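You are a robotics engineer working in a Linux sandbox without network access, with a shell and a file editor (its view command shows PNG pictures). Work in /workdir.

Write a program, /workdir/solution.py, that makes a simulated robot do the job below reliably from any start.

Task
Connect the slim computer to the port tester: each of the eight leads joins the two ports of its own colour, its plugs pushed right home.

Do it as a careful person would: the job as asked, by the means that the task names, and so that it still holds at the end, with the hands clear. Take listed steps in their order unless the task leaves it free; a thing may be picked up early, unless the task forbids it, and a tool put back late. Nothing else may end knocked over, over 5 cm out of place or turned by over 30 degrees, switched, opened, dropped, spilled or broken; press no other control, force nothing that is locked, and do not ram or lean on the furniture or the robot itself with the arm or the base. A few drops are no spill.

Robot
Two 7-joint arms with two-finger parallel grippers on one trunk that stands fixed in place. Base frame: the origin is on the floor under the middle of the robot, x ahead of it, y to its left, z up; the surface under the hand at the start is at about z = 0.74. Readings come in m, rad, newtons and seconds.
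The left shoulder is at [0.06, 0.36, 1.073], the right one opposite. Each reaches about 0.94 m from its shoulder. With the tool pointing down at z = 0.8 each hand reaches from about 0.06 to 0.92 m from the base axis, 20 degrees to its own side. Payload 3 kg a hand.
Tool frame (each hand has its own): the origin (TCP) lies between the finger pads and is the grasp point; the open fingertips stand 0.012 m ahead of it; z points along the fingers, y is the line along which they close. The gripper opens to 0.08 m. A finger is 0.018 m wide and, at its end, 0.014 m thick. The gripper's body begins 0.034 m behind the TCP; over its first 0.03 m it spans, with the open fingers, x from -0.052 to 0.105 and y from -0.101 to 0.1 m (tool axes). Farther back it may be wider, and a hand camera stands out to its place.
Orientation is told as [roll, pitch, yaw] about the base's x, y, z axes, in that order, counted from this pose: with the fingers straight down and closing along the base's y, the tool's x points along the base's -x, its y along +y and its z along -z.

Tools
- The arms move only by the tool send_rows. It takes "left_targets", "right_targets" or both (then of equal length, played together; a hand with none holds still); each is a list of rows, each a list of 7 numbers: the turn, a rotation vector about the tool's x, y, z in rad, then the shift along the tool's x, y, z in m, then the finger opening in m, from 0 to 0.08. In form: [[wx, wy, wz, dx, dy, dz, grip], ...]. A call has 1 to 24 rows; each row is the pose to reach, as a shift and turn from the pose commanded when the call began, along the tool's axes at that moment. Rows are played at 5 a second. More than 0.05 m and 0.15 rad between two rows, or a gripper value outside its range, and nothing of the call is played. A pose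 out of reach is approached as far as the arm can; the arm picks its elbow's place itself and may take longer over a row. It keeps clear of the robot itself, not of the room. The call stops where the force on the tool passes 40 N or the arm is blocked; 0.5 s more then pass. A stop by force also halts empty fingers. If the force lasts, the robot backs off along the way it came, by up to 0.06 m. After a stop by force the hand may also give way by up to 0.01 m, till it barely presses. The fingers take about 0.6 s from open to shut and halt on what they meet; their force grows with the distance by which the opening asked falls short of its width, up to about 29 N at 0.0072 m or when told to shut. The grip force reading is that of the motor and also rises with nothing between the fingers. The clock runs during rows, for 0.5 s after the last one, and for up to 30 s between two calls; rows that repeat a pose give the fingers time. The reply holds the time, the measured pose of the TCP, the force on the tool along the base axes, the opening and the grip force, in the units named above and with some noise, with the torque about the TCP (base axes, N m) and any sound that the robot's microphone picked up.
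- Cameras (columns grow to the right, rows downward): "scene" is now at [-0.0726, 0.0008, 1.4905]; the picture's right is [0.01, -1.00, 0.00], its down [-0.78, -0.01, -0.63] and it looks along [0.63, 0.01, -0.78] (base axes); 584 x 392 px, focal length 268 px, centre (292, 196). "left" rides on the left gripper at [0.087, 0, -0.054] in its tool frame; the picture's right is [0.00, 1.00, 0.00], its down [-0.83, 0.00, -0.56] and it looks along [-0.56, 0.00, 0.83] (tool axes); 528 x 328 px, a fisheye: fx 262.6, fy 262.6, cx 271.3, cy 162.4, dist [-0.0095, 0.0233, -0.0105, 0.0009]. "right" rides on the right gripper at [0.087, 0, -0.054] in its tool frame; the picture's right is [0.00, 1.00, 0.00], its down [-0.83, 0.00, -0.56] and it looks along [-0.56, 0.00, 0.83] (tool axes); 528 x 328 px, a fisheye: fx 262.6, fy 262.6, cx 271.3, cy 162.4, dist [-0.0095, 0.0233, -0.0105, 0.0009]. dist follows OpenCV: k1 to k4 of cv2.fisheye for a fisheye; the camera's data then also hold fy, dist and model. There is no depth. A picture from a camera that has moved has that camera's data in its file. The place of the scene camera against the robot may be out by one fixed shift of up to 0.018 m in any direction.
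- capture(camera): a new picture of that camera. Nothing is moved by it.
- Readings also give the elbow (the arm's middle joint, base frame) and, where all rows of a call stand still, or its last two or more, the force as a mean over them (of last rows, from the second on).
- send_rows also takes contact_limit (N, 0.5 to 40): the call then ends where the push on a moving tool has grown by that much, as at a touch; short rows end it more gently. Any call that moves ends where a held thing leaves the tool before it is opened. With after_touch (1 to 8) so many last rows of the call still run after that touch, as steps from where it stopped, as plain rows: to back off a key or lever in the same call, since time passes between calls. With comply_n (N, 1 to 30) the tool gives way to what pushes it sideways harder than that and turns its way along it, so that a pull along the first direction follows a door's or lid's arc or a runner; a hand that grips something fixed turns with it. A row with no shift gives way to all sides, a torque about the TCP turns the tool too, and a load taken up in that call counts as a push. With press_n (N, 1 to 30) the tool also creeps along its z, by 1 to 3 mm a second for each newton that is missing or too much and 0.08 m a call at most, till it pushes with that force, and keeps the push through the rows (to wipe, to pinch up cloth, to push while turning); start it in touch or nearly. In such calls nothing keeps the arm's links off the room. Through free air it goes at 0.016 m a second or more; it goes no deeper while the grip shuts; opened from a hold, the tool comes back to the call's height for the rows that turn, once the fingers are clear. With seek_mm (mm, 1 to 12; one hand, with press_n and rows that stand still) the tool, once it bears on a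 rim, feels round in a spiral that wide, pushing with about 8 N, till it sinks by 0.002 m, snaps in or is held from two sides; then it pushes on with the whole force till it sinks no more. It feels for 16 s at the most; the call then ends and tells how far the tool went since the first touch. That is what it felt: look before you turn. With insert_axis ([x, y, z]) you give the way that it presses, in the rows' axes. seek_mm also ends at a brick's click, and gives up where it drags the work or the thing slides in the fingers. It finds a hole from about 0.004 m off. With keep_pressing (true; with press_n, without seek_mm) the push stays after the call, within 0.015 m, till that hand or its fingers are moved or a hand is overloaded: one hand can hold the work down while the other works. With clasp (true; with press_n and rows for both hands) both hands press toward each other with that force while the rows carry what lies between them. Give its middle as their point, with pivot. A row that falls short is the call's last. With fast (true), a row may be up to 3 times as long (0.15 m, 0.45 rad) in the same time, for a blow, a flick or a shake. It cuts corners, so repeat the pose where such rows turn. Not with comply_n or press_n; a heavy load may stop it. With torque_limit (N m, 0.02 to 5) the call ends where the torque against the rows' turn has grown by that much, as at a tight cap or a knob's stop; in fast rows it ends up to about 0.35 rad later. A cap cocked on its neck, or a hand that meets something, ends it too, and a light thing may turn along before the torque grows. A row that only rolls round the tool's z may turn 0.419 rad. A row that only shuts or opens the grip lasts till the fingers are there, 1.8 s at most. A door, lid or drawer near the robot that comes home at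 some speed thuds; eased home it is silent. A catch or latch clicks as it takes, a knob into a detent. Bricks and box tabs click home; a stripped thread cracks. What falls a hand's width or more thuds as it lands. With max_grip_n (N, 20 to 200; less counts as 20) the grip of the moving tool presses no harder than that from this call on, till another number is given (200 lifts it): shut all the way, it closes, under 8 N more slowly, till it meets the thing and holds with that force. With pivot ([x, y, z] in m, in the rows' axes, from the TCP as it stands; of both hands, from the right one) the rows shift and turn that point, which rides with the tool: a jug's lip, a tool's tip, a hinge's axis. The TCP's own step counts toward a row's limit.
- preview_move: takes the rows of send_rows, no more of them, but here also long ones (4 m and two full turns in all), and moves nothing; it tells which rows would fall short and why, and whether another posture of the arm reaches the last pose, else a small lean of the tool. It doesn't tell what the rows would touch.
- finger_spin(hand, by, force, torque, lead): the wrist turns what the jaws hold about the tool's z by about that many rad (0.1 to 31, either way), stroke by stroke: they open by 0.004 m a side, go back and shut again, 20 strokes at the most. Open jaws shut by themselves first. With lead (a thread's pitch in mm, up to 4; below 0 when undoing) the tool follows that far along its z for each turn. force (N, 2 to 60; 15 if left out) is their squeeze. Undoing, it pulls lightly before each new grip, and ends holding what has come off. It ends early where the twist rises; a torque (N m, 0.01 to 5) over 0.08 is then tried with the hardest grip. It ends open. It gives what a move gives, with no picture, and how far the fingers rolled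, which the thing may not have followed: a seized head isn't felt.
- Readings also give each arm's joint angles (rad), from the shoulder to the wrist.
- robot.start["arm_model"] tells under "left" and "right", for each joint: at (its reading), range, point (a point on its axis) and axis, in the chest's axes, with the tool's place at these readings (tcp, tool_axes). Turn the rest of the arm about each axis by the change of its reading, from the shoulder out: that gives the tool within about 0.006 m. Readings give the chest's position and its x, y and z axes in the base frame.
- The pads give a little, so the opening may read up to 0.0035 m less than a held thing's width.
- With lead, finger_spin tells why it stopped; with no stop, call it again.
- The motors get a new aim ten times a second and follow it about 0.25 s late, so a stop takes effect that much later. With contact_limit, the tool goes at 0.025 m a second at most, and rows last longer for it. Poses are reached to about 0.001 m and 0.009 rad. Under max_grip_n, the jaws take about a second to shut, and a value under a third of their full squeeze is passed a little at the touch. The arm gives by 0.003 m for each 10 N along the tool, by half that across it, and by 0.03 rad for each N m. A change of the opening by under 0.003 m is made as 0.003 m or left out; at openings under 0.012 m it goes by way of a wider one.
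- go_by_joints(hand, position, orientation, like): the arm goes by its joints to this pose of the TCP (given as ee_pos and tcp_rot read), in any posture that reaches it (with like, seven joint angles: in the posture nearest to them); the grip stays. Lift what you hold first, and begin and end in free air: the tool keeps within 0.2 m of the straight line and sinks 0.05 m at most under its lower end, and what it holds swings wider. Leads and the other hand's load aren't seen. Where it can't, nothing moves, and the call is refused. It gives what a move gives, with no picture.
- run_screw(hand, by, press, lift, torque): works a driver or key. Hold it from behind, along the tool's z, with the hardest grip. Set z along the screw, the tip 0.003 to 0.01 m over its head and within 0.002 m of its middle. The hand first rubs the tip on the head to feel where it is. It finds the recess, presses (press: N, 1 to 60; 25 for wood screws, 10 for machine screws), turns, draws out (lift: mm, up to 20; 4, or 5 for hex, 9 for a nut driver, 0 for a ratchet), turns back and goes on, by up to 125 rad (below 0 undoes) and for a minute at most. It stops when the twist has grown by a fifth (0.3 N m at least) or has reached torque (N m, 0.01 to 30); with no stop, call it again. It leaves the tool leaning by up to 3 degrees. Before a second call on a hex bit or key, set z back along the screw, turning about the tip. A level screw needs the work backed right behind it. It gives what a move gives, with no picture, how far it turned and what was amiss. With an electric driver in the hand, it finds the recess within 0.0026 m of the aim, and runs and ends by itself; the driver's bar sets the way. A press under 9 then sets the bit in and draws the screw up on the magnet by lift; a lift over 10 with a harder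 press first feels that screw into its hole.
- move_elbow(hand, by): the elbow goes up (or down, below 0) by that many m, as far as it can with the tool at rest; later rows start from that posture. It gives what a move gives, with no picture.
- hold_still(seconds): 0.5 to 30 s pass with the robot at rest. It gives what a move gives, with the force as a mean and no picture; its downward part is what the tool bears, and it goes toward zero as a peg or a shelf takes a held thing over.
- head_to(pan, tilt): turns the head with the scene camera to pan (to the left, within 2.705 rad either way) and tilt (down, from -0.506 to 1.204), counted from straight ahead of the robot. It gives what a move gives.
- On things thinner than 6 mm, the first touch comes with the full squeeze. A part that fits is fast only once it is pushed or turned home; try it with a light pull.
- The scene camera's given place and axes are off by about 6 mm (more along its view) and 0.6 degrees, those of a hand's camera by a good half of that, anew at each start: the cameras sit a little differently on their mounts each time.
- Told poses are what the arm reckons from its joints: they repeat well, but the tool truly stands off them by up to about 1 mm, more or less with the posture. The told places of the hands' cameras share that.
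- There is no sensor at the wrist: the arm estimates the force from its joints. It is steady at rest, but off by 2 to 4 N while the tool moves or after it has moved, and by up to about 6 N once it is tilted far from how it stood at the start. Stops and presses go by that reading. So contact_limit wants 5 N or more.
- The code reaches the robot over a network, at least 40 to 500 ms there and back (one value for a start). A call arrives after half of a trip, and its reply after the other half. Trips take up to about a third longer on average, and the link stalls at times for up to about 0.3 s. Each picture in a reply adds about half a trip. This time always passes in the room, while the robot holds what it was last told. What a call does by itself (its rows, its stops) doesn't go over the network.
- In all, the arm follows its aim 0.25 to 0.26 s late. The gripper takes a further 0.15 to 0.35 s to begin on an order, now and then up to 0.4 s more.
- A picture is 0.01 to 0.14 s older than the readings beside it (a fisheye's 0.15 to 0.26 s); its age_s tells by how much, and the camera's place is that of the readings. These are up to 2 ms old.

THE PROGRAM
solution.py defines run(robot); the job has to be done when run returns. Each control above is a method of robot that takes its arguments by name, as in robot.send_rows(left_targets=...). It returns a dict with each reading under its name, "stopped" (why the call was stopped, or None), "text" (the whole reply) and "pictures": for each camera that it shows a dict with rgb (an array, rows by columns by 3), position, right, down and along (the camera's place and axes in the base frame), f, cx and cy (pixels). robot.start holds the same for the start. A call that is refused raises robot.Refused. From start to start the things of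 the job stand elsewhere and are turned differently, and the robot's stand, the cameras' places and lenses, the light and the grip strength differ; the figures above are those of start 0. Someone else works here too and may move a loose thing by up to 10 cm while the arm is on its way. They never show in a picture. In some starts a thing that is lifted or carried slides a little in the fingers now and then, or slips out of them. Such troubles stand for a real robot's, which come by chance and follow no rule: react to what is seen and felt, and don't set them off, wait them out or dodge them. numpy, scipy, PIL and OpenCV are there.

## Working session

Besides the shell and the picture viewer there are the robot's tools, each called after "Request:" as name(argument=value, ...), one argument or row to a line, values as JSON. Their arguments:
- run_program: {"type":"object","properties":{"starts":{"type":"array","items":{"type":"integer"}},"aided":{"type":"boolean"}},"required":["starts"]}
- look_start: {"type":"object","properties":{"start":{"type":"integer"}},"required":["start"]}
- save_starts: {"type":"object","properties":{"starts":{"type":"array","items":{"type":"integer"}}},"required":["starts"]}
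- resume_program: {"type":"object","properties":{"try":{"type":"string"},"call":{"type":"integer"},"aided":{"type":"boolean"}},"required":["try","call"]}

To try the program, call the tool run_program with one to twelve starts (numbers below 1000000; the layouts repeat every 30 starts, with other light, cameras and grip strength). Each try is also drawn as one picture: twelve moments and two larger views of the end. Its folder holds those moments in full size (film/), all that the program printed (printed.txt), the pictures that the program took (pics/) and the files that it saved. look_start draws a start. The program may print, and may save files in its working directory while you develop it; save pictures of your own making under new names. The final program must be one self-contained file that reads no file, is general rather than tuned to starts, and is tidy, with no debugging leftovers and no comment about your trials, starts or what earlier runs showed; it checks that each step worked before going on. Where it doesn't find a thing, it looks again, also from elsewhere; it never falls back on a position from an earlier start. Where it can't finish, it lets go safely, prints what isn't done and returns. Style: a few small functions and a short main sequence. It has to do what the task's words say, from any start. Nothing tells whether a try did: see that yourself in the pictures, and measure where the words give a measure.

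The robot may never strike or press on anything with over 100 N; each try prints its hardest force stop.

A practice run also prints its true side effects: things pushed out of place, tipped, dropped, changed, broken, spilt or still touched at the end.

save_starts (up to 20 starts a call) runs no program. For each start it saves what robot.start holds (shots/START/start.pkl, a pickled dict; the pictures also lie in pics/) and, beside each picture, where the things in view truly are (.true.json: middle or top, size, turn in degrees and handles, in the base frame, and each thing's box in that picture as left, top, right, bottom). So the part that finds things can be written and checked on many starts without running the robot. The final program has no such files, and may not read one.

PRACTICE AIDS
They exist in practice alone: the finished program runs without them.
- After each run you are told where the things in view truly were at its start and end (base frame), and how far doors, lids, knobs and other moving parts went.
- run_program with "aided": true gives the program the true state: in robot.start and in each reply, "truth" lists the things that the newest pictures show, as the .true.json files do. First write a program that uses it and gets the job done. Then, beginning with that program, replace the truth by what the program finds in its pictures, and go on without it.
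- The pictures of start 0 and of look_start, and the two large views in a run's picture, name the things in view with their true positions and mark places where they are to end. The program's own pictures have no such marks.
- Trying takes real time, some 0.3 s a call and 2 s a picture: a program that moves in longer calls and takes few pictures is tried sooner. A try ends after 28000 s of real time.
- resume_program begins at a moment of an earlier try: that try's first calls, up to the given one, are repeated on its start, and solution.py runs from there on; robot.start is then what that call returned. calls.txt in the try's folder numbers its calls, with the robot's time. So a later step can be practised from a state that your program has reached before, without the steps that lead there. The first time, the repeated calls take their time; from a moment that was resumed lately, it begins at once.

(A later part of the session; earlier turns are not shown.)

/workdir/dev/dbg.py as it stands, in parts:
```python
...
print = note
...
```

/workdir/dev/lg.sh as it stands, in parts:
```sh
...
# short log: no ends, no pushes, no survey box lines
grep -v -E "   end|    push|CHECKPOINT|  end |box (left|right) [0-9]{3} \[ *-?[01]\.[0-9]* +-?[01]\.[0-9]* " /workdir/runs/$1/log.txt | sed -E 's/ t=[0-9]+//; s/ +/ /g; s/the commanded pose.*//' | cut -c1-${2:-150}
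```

View /workdir/tmp/a.png

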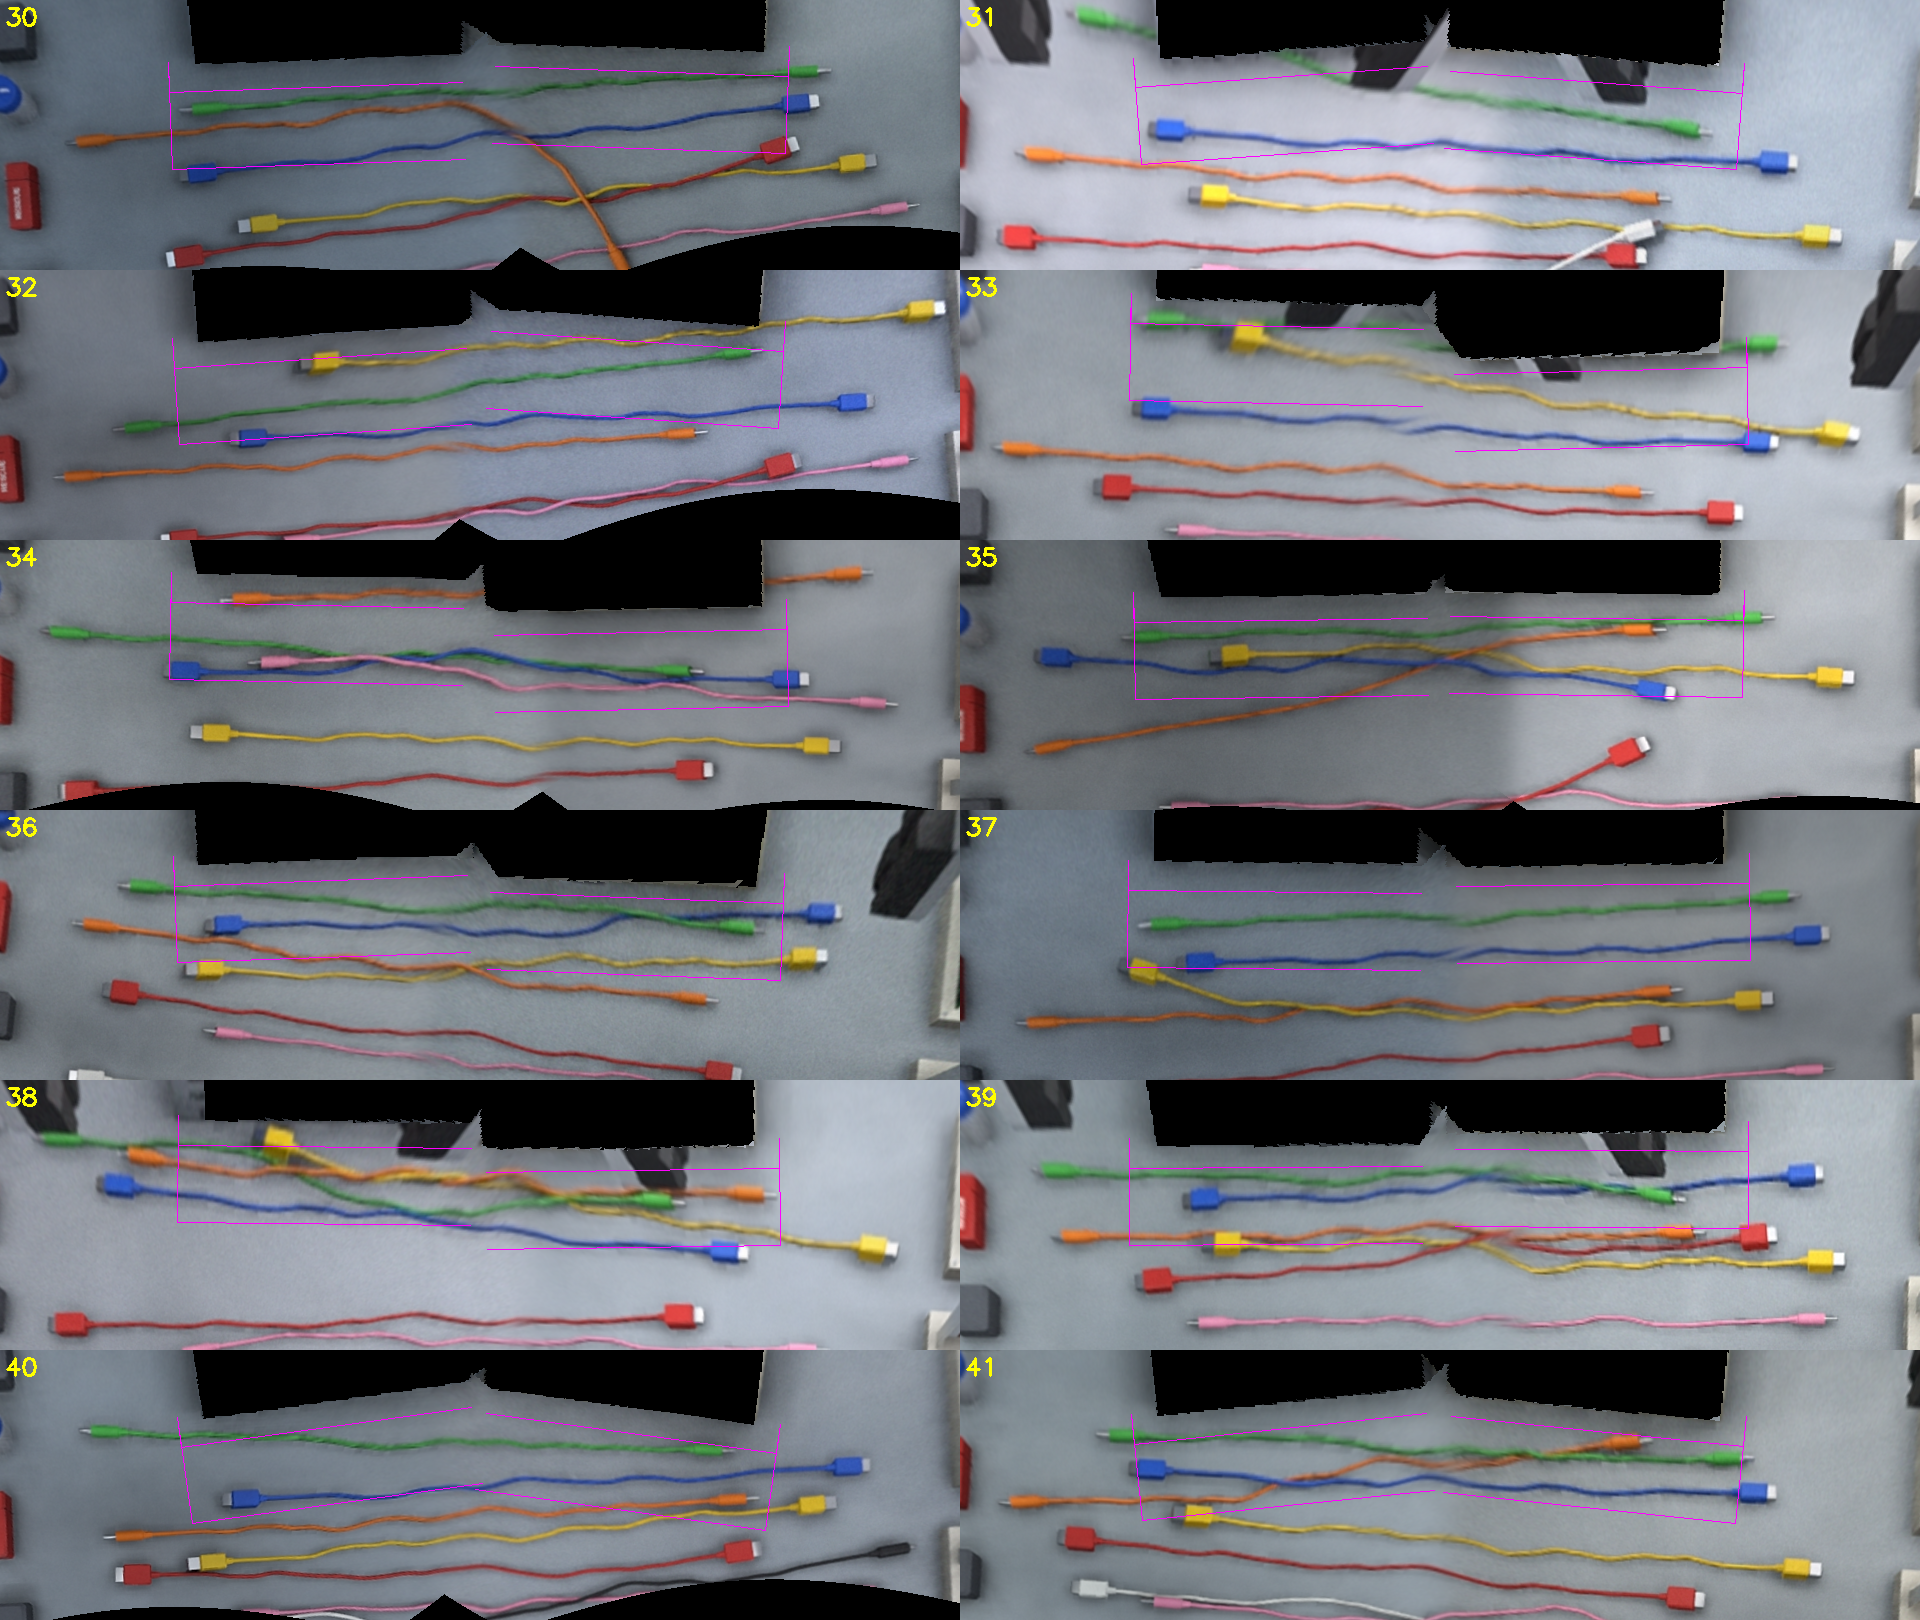

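```bash
cd /workdir; grep -E "push|JOB" runs/017_start60/log.txt | sed -E 's/ t=[0-9]+//; s/ +/ /g' | cut -c1-110 | head -120
```

```text
[46 p20] JOB right pink Grasp -1.72
[62 p24] push -16.0 [-16.1 0.1 1. ] [-1.7 0.2 -0.4] 0.0088
[63 p24] push -14.0 [-14.5 0.3 -0.1] [-1.8 -0.2 -0.6] 0.0088
[64 p24] push -12.0 [-12.5 -0.6 1.1] [-1.3 -0.2 -1.1] 0.0088
[65 p24] push -10.0 [-11.8 -0.3 0.4] [-6.2 -2.4 2. ] 0.0088
[66 p24] push -8.0 [-9.3 -0.2 0.8] [-5.1 -2. 2.2] 0.0088
[67 p24] push -6.0 [-8.4 -0.4 0. ] [-7.3 -1.9 3.5] 0.0088
[68 p24] push -4.0 [-6. -0.5 0. ] [-5.9 -2.1 1.9] 0.0088
[69 p24] push -2.0 [-6. -0.5 -0.1] [-12.9 -3.6 4.3] 0.0088
[70 p24] push -0.0 [-5.3 -0.3 0. ] [-15.6 -4.1 2.9] 0.0088
[71 p24] push 2.0 [-5. -0.2 -0.2] [-20.5 -5.6 3.8] 0.0088
[72 p24] push 2.8 [-4.9 -0.1 -0.2] [-20.4 -5.7 2.4] 0.0088
[73 p24] push 3.6 [-4.5 -0.1 -0.5] [-22.5 -6.1 2.9] 0.0088
[74 p24] pushed right pink (0, 0) -0.004510205578284907 
[75 p24] push -16.0 [-16.3 -0.4 0.2] [-0.7 -0.1 0.5] 0.0088
[76 p24] push -14.0 [-14.4 0. 0.3] [-1.3 0.3 -0.2] 0.0088
[77 p24] push -12.0 [-12.2 0.3 0.1] [-1.6 0.2 -0. ] 0.0088
[78 p24] push -10.0 [-11. -0.2 -0.6] [-3.2 -0.8 -2. ] 0.0088
[79 p24] push -8.0 [-9.9 -0.4 -0.6] [-5.6 -1.5 -2.7] 0.0088
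[80 p24] push -6.0 [-8.2 -0.3 -0.6] [-5.6 -1.3 -3.4] 0.0088
[81 p24] push -4.0 [-5.3 -0.4 -0.4] [-4.6 -1.7 -2.5] 0.0088
[82 p24] push -2.0 [-4.8 -0.4 -0.4] [-7.5 -2.3 -2.2] 0.0088
[83 p24] push -0.0 [-3.6 -0.3 -0.3] [-11.1 -3.3 -1. ] 0.0088
[84 p24] push 2.0 [-3.2 -0.2 -0.1] [-12.6 -3.6 -2.2] 0.0088
[85 p24] push 4.0 [-2.6 -0.1 -0.2] [-16.1 -4.6 -1.3] 0.0088
[86 p24] push 6.0 [ 1.5 -0.2 0.4] [-10.9 -4.1 -1.6] 0.0088
[87 p24] push 8.0 [ 1.5 -0.2 0.4] [-16.7 -4.7 0.8] 0.0088
[88 p24] pushed right pink (0, 0.0012) 0.001541571369260648 heard: snap
[99 p29] JOB left orange Grasp -1.6
[115 p33] push -16.0 [-16.4 -0.3 -0.2] [-1.4 1.1 -0.5] 0.0088
[116 p33] push -14.0 [-13.4 0.2 0.2] [-1.8 1.4 -0.3] 0.0088
[117 p33] push -12.0 [-12. 0.3 -0. ] [-3.1 1.5 -0.7] 0.0088
[118 p33] push -10.0 [-11.5 0.4 -0.2] [-5.2 1.2 -2.5] 0.0088
[119 p33] push -8.0 [-9.3 0.3 -0.7] [-5.7 2.5 -2.9] 0.0088
[120 p33] push -6.0 [-8.5 0.2 -0.3] [-7.5 2.8 -2.4] 0.0088
[121 p33] push -4.0 [-5.6 0.3 -0.5] [-6.7 2.8 -2.8] 0.0088
[122 p33] push -2.0 [-4.4 0.4 -0.3] [-10.1 3.2 -1.5] 0.0088
[123 p33] push -0.0 [-4.1 0.2 -0.4] [-12.8 3.3 -2.3] 0.0088
[124 p33] push 2.0 [-3.4 0.3 -0.3] [-15.2 3.5 -1.8] 0.0088
[125 p33] push 4.0 [ 0.8 0.4 -0.3] [-10.3 2.8 -4.2] 0.0088
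[126 p33] push 6.0 [ 0.9 0.2 -0.3] [-15.5 5.1 -2.6] 0.0088
[127 p33] pushed left orange (0, 0) 0.0008890748921186023 heard: snap
[138 p38] JOB right yellow Grasp -1.55
[154 p42] push -16.0 [-16.3 0.5 -0.3] [-0.7 -0.6 0.5] 0.0143
[155 p42] push -14.0 [-14.5 -0.3 -0.1] [-1.1 -0.4 0.4] 0.0143
[156 p42] push -12.0 [-12.5 0.1 0. ] [-1.5 -0.7 0.7] 0.0143
[157 p42] push -10.0 [-12.5 0.1 0.1] [-7.2 -2.4 2.2] 0.0143
[158 p42] push -8.0 [-10.4 -0.3 0.7] [-7.3 -3.2 0.7] 0.0143
[159 p42] push -6.0 [-7.8 -0.6 0.8] [-6.2 -2.8 1.1] 0.0143
[160 p42] push -4.0 [-7.7 -0.5 0.8] [-9.8 -5. 3. ] 0.0143
[161 p42] push -2.0 [-6.7 -0.4 0.8] [-13.7 -4.7 4.3] 0.0143
[162 p42] push 0.0 [-6. -0.3 0.7] [-16.9 -5.4 4.9] 0.0143
[163 p42] push 1.7 [-5.3 -0.1 0.6] [-21.1 -6.9 5.9] 0.0143
[164 p42] pushed right yellow (0, 0) -0.005280538658129635 
[166 p42] push -16.0 [-16.4 0.7 0.7] [-0.6 -0.5 -0.4] 0.0143
[167 p42] push -14.0 [-13.7 -0.3 0.6] [-1.7 -0.5 0. ] 0.0143
[168 p42] push -12.0 [-11.8 0.1 0.3] [-2.6 -0.9 0. ] 0.0143
[169 p42] push -10.0 [-11.1 -0.3 0.4] [-5.5 -1.6 0.9] 0.0143
[170 p42] push -8.0 [-9.7 -0.1 0.2] [-8.1 -2.7 1.8] 0.0143
[171 p42] push -6.0 [-7.6 -0.1 0.5] [-6.3 -2.6 1.2] 0.0143
[172 p42] push -4.0 [-6.6 -0.3 0.4] [-10.5 -3.2 2.6] 0.0143
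[173 p42] push -2.0 [-6.1 -0. 0.6] [-13.2 -3.8 3.6] 0.0143
[174 p42] push 0.0 [-5.1 -0.5 0.6] [-15.8 -2.7 2.5] 0.0143
[175 p42] push 2.0 [-1.2 -0.2 0.5] [-10. -3.7 1. ] 0.0143
[176 p42] push 4.0 [-0.7 -0.2 0.5] [-14.9 -4.6 4.9] 0.0143
[177 p42] pushed right yellow (0, 0.0012) -0.0007403195266863595 heard: snap
[188 p47] JOB right black Grasp -1.46
[204 p51] push -12.0 [-12. 0.3 -0.4] [-2. 0.3 0.3] 0.0109
[205 p51] push -10.0 [-9.9 -0.6 -0.1] [-2.9 -0. 0.8] 0.0109
[206 p51] push -8.0 [-8.6 -0.7 -0.1] [-4.4 -0.3 -1.3] 0.0109
[207 p51] push -6.0 [-7.5 -0.6 0. ] [-7.2 -1.3 -0.6] 0.0109
[208 p51] push -4.0 [-6. -0.7 -0.1] [-9.7 -2. -0.4] 0.0109
[209 p51] push -2.0 [-5. -0.1 -0.1] [-12.8 -4.6 0.5] 0.0112
[210 p51] push 0.0 [-4.5 -0.3 -0.2] [-15.7 -4.2 -0.6] 0.0112
[211 p51] push 2.0 [-0.8 -0.2 0.5] [-10.1 -3.1 -1.3] 0.0112
[212 p51] push 4.0 [-0.3 -0.2 0.4] [-15.3 -4.5 1.7] 0.0112
[213 p51] push 6.0 [ 0.2 -0.1 0.2] [-20.5 -6.4 1.7] 0.0112
[214 p51] pushed right black (0, 0) 0.00017665484205721835 heard: snap
[225 p56] JOB left white Grasp -1.42
[240 p60] push -11.0 [-10.9 0.6 0.4] [-1.7 0.2 0.6] 0.0153
[241 p60] push -9.0 [-9.4 -0.4 0.4] [-3.8 -0.6 1.4] 0.0153
[242 p60] push -7.0 [-8.2 -0.3 0.4] [-6.5 -0.6 2.1] 0.0153
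[243 p60] push -5.0 [-7.7 -0.3 0.4] [-9.5 -0.7 3.1] 0.0153
[244 p60] push -3.0 [-5.9 -0.2 0.6] [-12.2 -0.8 3.9] 0.0153
[245 p60] push -1.0 [-5.7 -0.2 0.7] [-14.5 -0.8 2.1] 0.0153
[246 p60] push 1.0 [-1.6 0. 0.4] [-10. 0.1 0.2] 0.0153
[247 p60] push 3.0 [-1.1 0.1 0.4] [-14.7 0.3 3.7] 0.0153
[248 p60] push 5.0 [-1.2 0.2 0.7] [-21. 0.4 5.6] 0.0153
[249 p60] pushed left white (0, 0) -0.0011602959409171114 heard: snap
[260 p65] JOB left blue Grasp -1.17
[277 p69] push -11.0 [-11.4 0.6 -0.3] [-2.8 0.9 -0.7] 0.0057
[278 p69] push -9.0 [-9.9 -0.5 0.4] [-5.3 1.4 -1. ] 0.0057
[279 p69] push -7.0 [-9. -0.2 0.4] [-9. 1.2 -1. ] 0.0057
[280 p69] push -5.0 [-7.5 -0.3 0.5] [-10.9 0.9 -0.8] 0.0057
[281 p69] push -3.0 [-6.8 0. 0.4] [-14.1 0.8 -0.2] 0.0057
[282 p69] push -1.0 [-3.3 0.5 1. ] [-9.5 0.4 -1.4] 0.0057
[283 p69] push 1.0 [-2.3 0.1 0.2] [-12.1 1.9 0.5] 0.0057
[284 p69] push 3.0 [-2.2 0.2 0.1] [-17.6 0.7 1. ] 0.0057
[285 p69] pushed left blue (0, 0) -0.0022224598012115866 heard: snap
[296 p74] JOB left green Rake -1.15
[311 p80] JOB left red Grasp -1.2
[328 p84] push -11.0 [-11.2 0.8 0.2] [-1.4 0.3 -0.3] 0.006
[329 p84] push -9.0 [-10. -0. 0.1] [-4. 0.9 0.5] 0.006
[330 p84] push -7.0 [-8.9 0. 0.3] [-7.3 -0.1 0.2] 0.006
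[331 p84] push -5.0 [-7.8 0.5 0.4] [-9.1 -0.8 0. ] 0.006
[332 p84] push -3.0 [-7. -0.1 0.3] [-13. 0. 0.7] 0.006
[333 p84] push -1.0 [-3.3 -0.1 0.1] [-7.6 0.2 -0.5] 0.006
[334 p84] push 1.0 [-2.8 0.1 0.1] [-10.4 -0.4 0.5] 0.006
[335 p84] push 3.0 [-2.6 0.2 0.1] [-19.4 1.3 3. ] 0.006
[336 p84] pushed left red (0, 0) -0.0026125065196890055 heard: snap
[347 p89] JOB right red Grasp -1.2
[359 p95] JOB left green Grasp -1.11
[374 p99] push -16.0 [-16. 0.3 0.4] [-1.1 1.1 0.5] 0.0088
[375 p99] push -14.0 [-13.9 -0.1 0.1] [-1.3 1.1 -0.2] 0.0088
[376 p99] push -12.0 [-12.6 0.1 -0.5] [-3.3 1.1 -1.3] 0.0088
[377 p99] push -10.0 [-11.8 0.4 -0.8] [-4.9 0.9 -3.1] 0.0088
[378 p99] push -8.0 [-9.8 0.6 -0.3] [-5.7 1.8 -3.6] 0.0088
[379 p99] push -6.0 [-6.6 0.6 -0.3] [-3.8 1.7 -4. ] 0.0088
[380 p99] push -4.0 [-5.6 0.5 -0.3] [-7.2 1.9 -3.3] 0.0088
[381 p99] push -2.0 [-4.8 0.3 -0.4] [-11.1 2.4 -2.4] 0.0088
```

```bash
cd /workdir; python3 - <<'E'
import json,glob
for s in (3,8,1,4):
    d=json.load(open(glob.glob(f'shots/{s}/pics/*scene*.true.json')[0]))
    d=d if isinstance(d,list) else d.get('things',d)
    for t in d:
        n=t.get('name','')
        if 'plug' in n or 'computer' in n or 'tester' in n: print(s,{k:v for k,v in t.items() if k not in('box',)})
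E
```

```text
3 {'name': 'black test plug', 'centre': [0.495, 0.27, 0.746], 'size': [0.012, 0.012, 0.048], 'yaw': -1.0, 'tilt': 90, 'foot_top_z': [0.739, 0.753]}
3 {'name': 'black test plug', 'centre': [0.485, -0.329, 0.746], 'size': [0.012, 0.012, 0.048], 'yaw': -178.0, 'tilt': 90, 'foot_top_z': [0.739, 0.753]}
3 {'name': 'red test plug', 'centre': [0.581, 0.291, 0.745], 'size': [0.02, 0.011, 0.045], 'yaw': -1.0, 'tilt': 90, 'foot_top_z': [0.74, 0.751]}
3 {'name': 'red test plug', 'centre': [0.573, -0.314, 0.745], 'size': [0.02, 0.011, 0.045], 'yaw': 179.0, 'tilt': 90, 'foot_top_z': [0.74, 0.751]}
3 {'name': 'blue test plug', 'centre': [0.66, 0.255, 0.744], 'size': [0.016, 0.009, 0.045], 'yaw': -1.0, 'tilt': 90, 'foot_top_z': [0.74, 0.749]}
3 {'name': 'blue test plug', 'centre': [0.649, -0.35, 0.744], 'size': [0.016, 0.009, 0.045], 'yaw': 179.0, 'tilt': 90, 'foot_top_z': [0.74, 0.749]}
3 {'name': 'white test plug', 'centre': [0.465, 0.31, 0.744], 'size': [0.016, 0.009, 0.045], 'yaw': 6.0, 'tilt': 90, 'foot_top_z': [0.74, 0.749]}
3 {'name': 'white test plug', 'centre': [0.514, -0.292, 0.744], 'size': [0.016, 0.009, 0.045], 'yaw': -180.0, 'tilt': 90, 'foot_top_z': [0.74, 0.749]}
3 {'name': 'yellow test plug', 'centre': [0.729, 0.172, 0.746], 'size': [0.015, 0.013, 0.047], 'yaw': -7.0, 'tilt': 90, 'foot_top_z': [0.74, 0.753]}
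3 {'name': 'yellow test plug', 'centre': [0.657, -0.431, 0.746], 'size': [0.015, 0.013, 0.047], 'yaw': 173.0, 'tilt': 90, 'foot_top_z': [0.74, 0.753]}
8 {'name': 'black test plug', 'centre': [0.493, 0.346, 0.746], 'size': [0.012, 0.012, 0.048], 'yaw': 6.0, 'tilt': 90, 'foot_top_z': [0.738, 0.754]}
8 {'name': 'black test plug', 'centre': [0.487, -0.254, 0.746], 'size': [0.012, 0.012, 0.048], 'yaw': -175.0, 'tilt': 90, 'foot_top_z': [0.738, 0.754]}
8 {'name': 'red test plug', 'centre': [0.538, 0.449, 0.745], 'size': [0.02, 0.011, 0.045], 'yaw': 5.0, 'tilt': 90, 'foot_top_z': [0.74, 0.751]}
8 {'name': 'red test plug', 'centre': [0.586, -0.154, 0.745], 'size': [0.02, 0.011, 0.045], 'yaw': -175.0, 'tilt': 90, 'foot_top_z': [0.74, 0.751]}
8 {'name': 'blue test plug', 'centre': [0.678, 0.411, 0.744], 'size': [0.016, 0.009, 0.045], 'yaw': -2.0, 'tilt': 90, 'foot_top_z': [0.74, 0.749]}
8 {'name': 'blue test plug', 'centre': [0.654, -0.194, 0.744], 'size': [0.016, 0.009, 0.045], 'yaw': 178.0, 'tilt': 90, 'foot_top_z': [0.74, 0.749]}
8 {'name': 'white test plug', 'centre': [0.48, 0.421, 0.744], 'size': [0.016, 0.009, 0.045], 'yaw': -3.0, 'tilt': 90, 'foot_top_z': [0.74, 0.749]}
8 {'name': 'white test plug', 'centre': [0.509, -0.177, 0.744], 'size': [0.016, 0.009, 0.045], 'yaw': 175.0, 'tilt': 90, 'foot_top_z': [0.74, 0.749]}
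8 {'name': 'yellow test plug', 'centre': [0.727, 0.259, 0.746], 'size': [0.015, 0.013, 0.047], 'yaw': -12.0, 'tilt': 90, 'foot_top_z': [0.74, 0.753]}
8 {'name': 'yellow test plug', 'centre': [0.664, -0.343, 0.746], 'size': [0.015, 0.013, 0.047], 'yaw': 174.0, 'tilt': 90, 'foot_top_z': [0.74, 0.753]}
1 {'name': 'black test plug', 'centre': [0.48, 0.364, 0.746], 'size': [0.012, 0.012, 0.048], 'yaw': 1.0, 'tilt': 90, 'foot_top_z': [0.739, 0.753]}
1 {'name': 'black test plug', 'centre': [0.505, -0.24, 0.746], 'size': [0.012, 0.012, 0.048], 'yaw': -176.0, 'tilt': 90, 'foot_top_z': [0.739, 0.753]}
1 {'name': 'red test plug', 'centre': [0.548, 0.471, 0.745], 'size': [0.02, 0.011, 0.045], 'yaw': 2.0, 'tilt': 90, 'foot_top_z': [0.74, 0.751]}
1 {'name': 'red test plug', 'centre': [0.572, -0.133, 0.745], 'size': [0.02, 0.011, 0.045], 'yaw': -178.0, 'tilt': 90, 'foot_top_z': [0.74, 0.751]}
1 {'name': 'blue test plug', 'centre': [0.667, 0.328, 0.744], 'size': [0.016, 0.009, 0.045], 'yaw': 1.0, 'tilt': 90, 'foot_top_z': [0.74, 0.749]}
1 {'name': 'blue test plug', 'centre': [0.677, -0.276, 0.744], 'size': [0.016, 0.009, 0.045], 'yaw': -179.0, 'tilt': 90, 'foot_top_z': [0.74, 0.749]}
1 {'name': 'white test plug', 'centre': [0.498, 0.432, 0.744], 'size': [0.016, 0.009, 0.045], 'yaw': 1.0, 'tilt': 90, 'foot_top_z': [0.74, 0.749]}
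1 {'name': 'white test plug', 'centre': [0.594, -0.151, 0.751], 'size': [0.016, 0.009, 0.045], 'yaw': -151.0, 'tilt': 85, 'foot_top_z': [0.741, 0.761]}
1 {'name': 'yellow test plug', 'centre': [0.602, 0.282, 0.746], 'size': [0.015, 0.013, 0.047], 'yaw': 0.0, 'tilt': 90, 'foot_top_z': [0.74, 0.753]}
1 {'name': 'yellow test plug', 'centre': [0.605, -0.325, 0.746], 'size': [0.015, 0.013, 0.047], 'yaw': -180.0, 'tilt': 90, 'foot_top_z': [0.74, 0.753]}
4 {'name': 'black test plug', 'centre': [0.386, 0.362, 0.746], 'size': [0.012, 0.012, 0.048], 'yaw': -5.0, 'tilt': 90, 'foot_top_z': [0.739, 0.753]}
4 {'name': 'black test plug', 'centre': [0.325, -0.24, 0.746], 'size': [0.012, 0.012, 0.048], 'yaw': 174.0, 'tilt': 90, 'foot_top_z': [0.739, 0.753]}
4 {'name': 'red test plug', 'centre': [0.403, 0.461, 0.745], 'size': [0.02, 0.011, 0.045], 'yaw': 3.0, 'tilt': 90, 'foot_top_z': [0.74, 0.751]}
4 {'name': 'red test plug', 'centre': [0.435, -0.143, 0.745], 'size': [0.02, 0.011, 0.045], 'yaw': -177.0, 'tilt': 90, 'foot_top_z': [0.74, 0.751]}
4 {'name': 'blue test plug', 'centre': [0.523, 0.363, 0.744], 'size': [0.016, 0.009, 0.045], 'yaw': 0.0, 'tilt': 90, 'foot_top_z': [0.74, 0.749]}
4 {'name': 'blue test plug', 'centre': [0.532, -0.238, 0.744], 'size': [0.016, 0.009, 0.045], 'yaw': -179.0, 'tilt': 90, 'foot_top_z': [0.74, 0.749]}
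4 {'name': 'white test plug', 'centre': [0.361, 0.468, 0.744], 'size': [0.016, 0.009, 0.045], 'yaw': 1.0, 'tilt': 90, 'foot_top_z': [0.74, 0.749]}
4 {'name': 'white test plug', 'centre': [0.367, -0.136, 0.744], 'size': [0.016, 0.009, 0.045], 'yaw': -179.0, 'tilt': 90, 'foot_top_z': [0.74, 0.749]}
4 {'name': 'yellow test plug', 'centre': [0.463, 0.333, 0.746], 'size': [0.015, 0.013, 0.047], 'yaw': 0.0, 'tilt': 90, 'foot_top_z': [0.74, 0.753]}
4 {'name': 'yellow test plug', 'centre': [0.463, -0.274, 0.746], 'size': [0.015, 0.013, 0.047], 'yaw': -180.0, 'tilt': 90, 'foot_top_z': [0.74, 0.753]}
```

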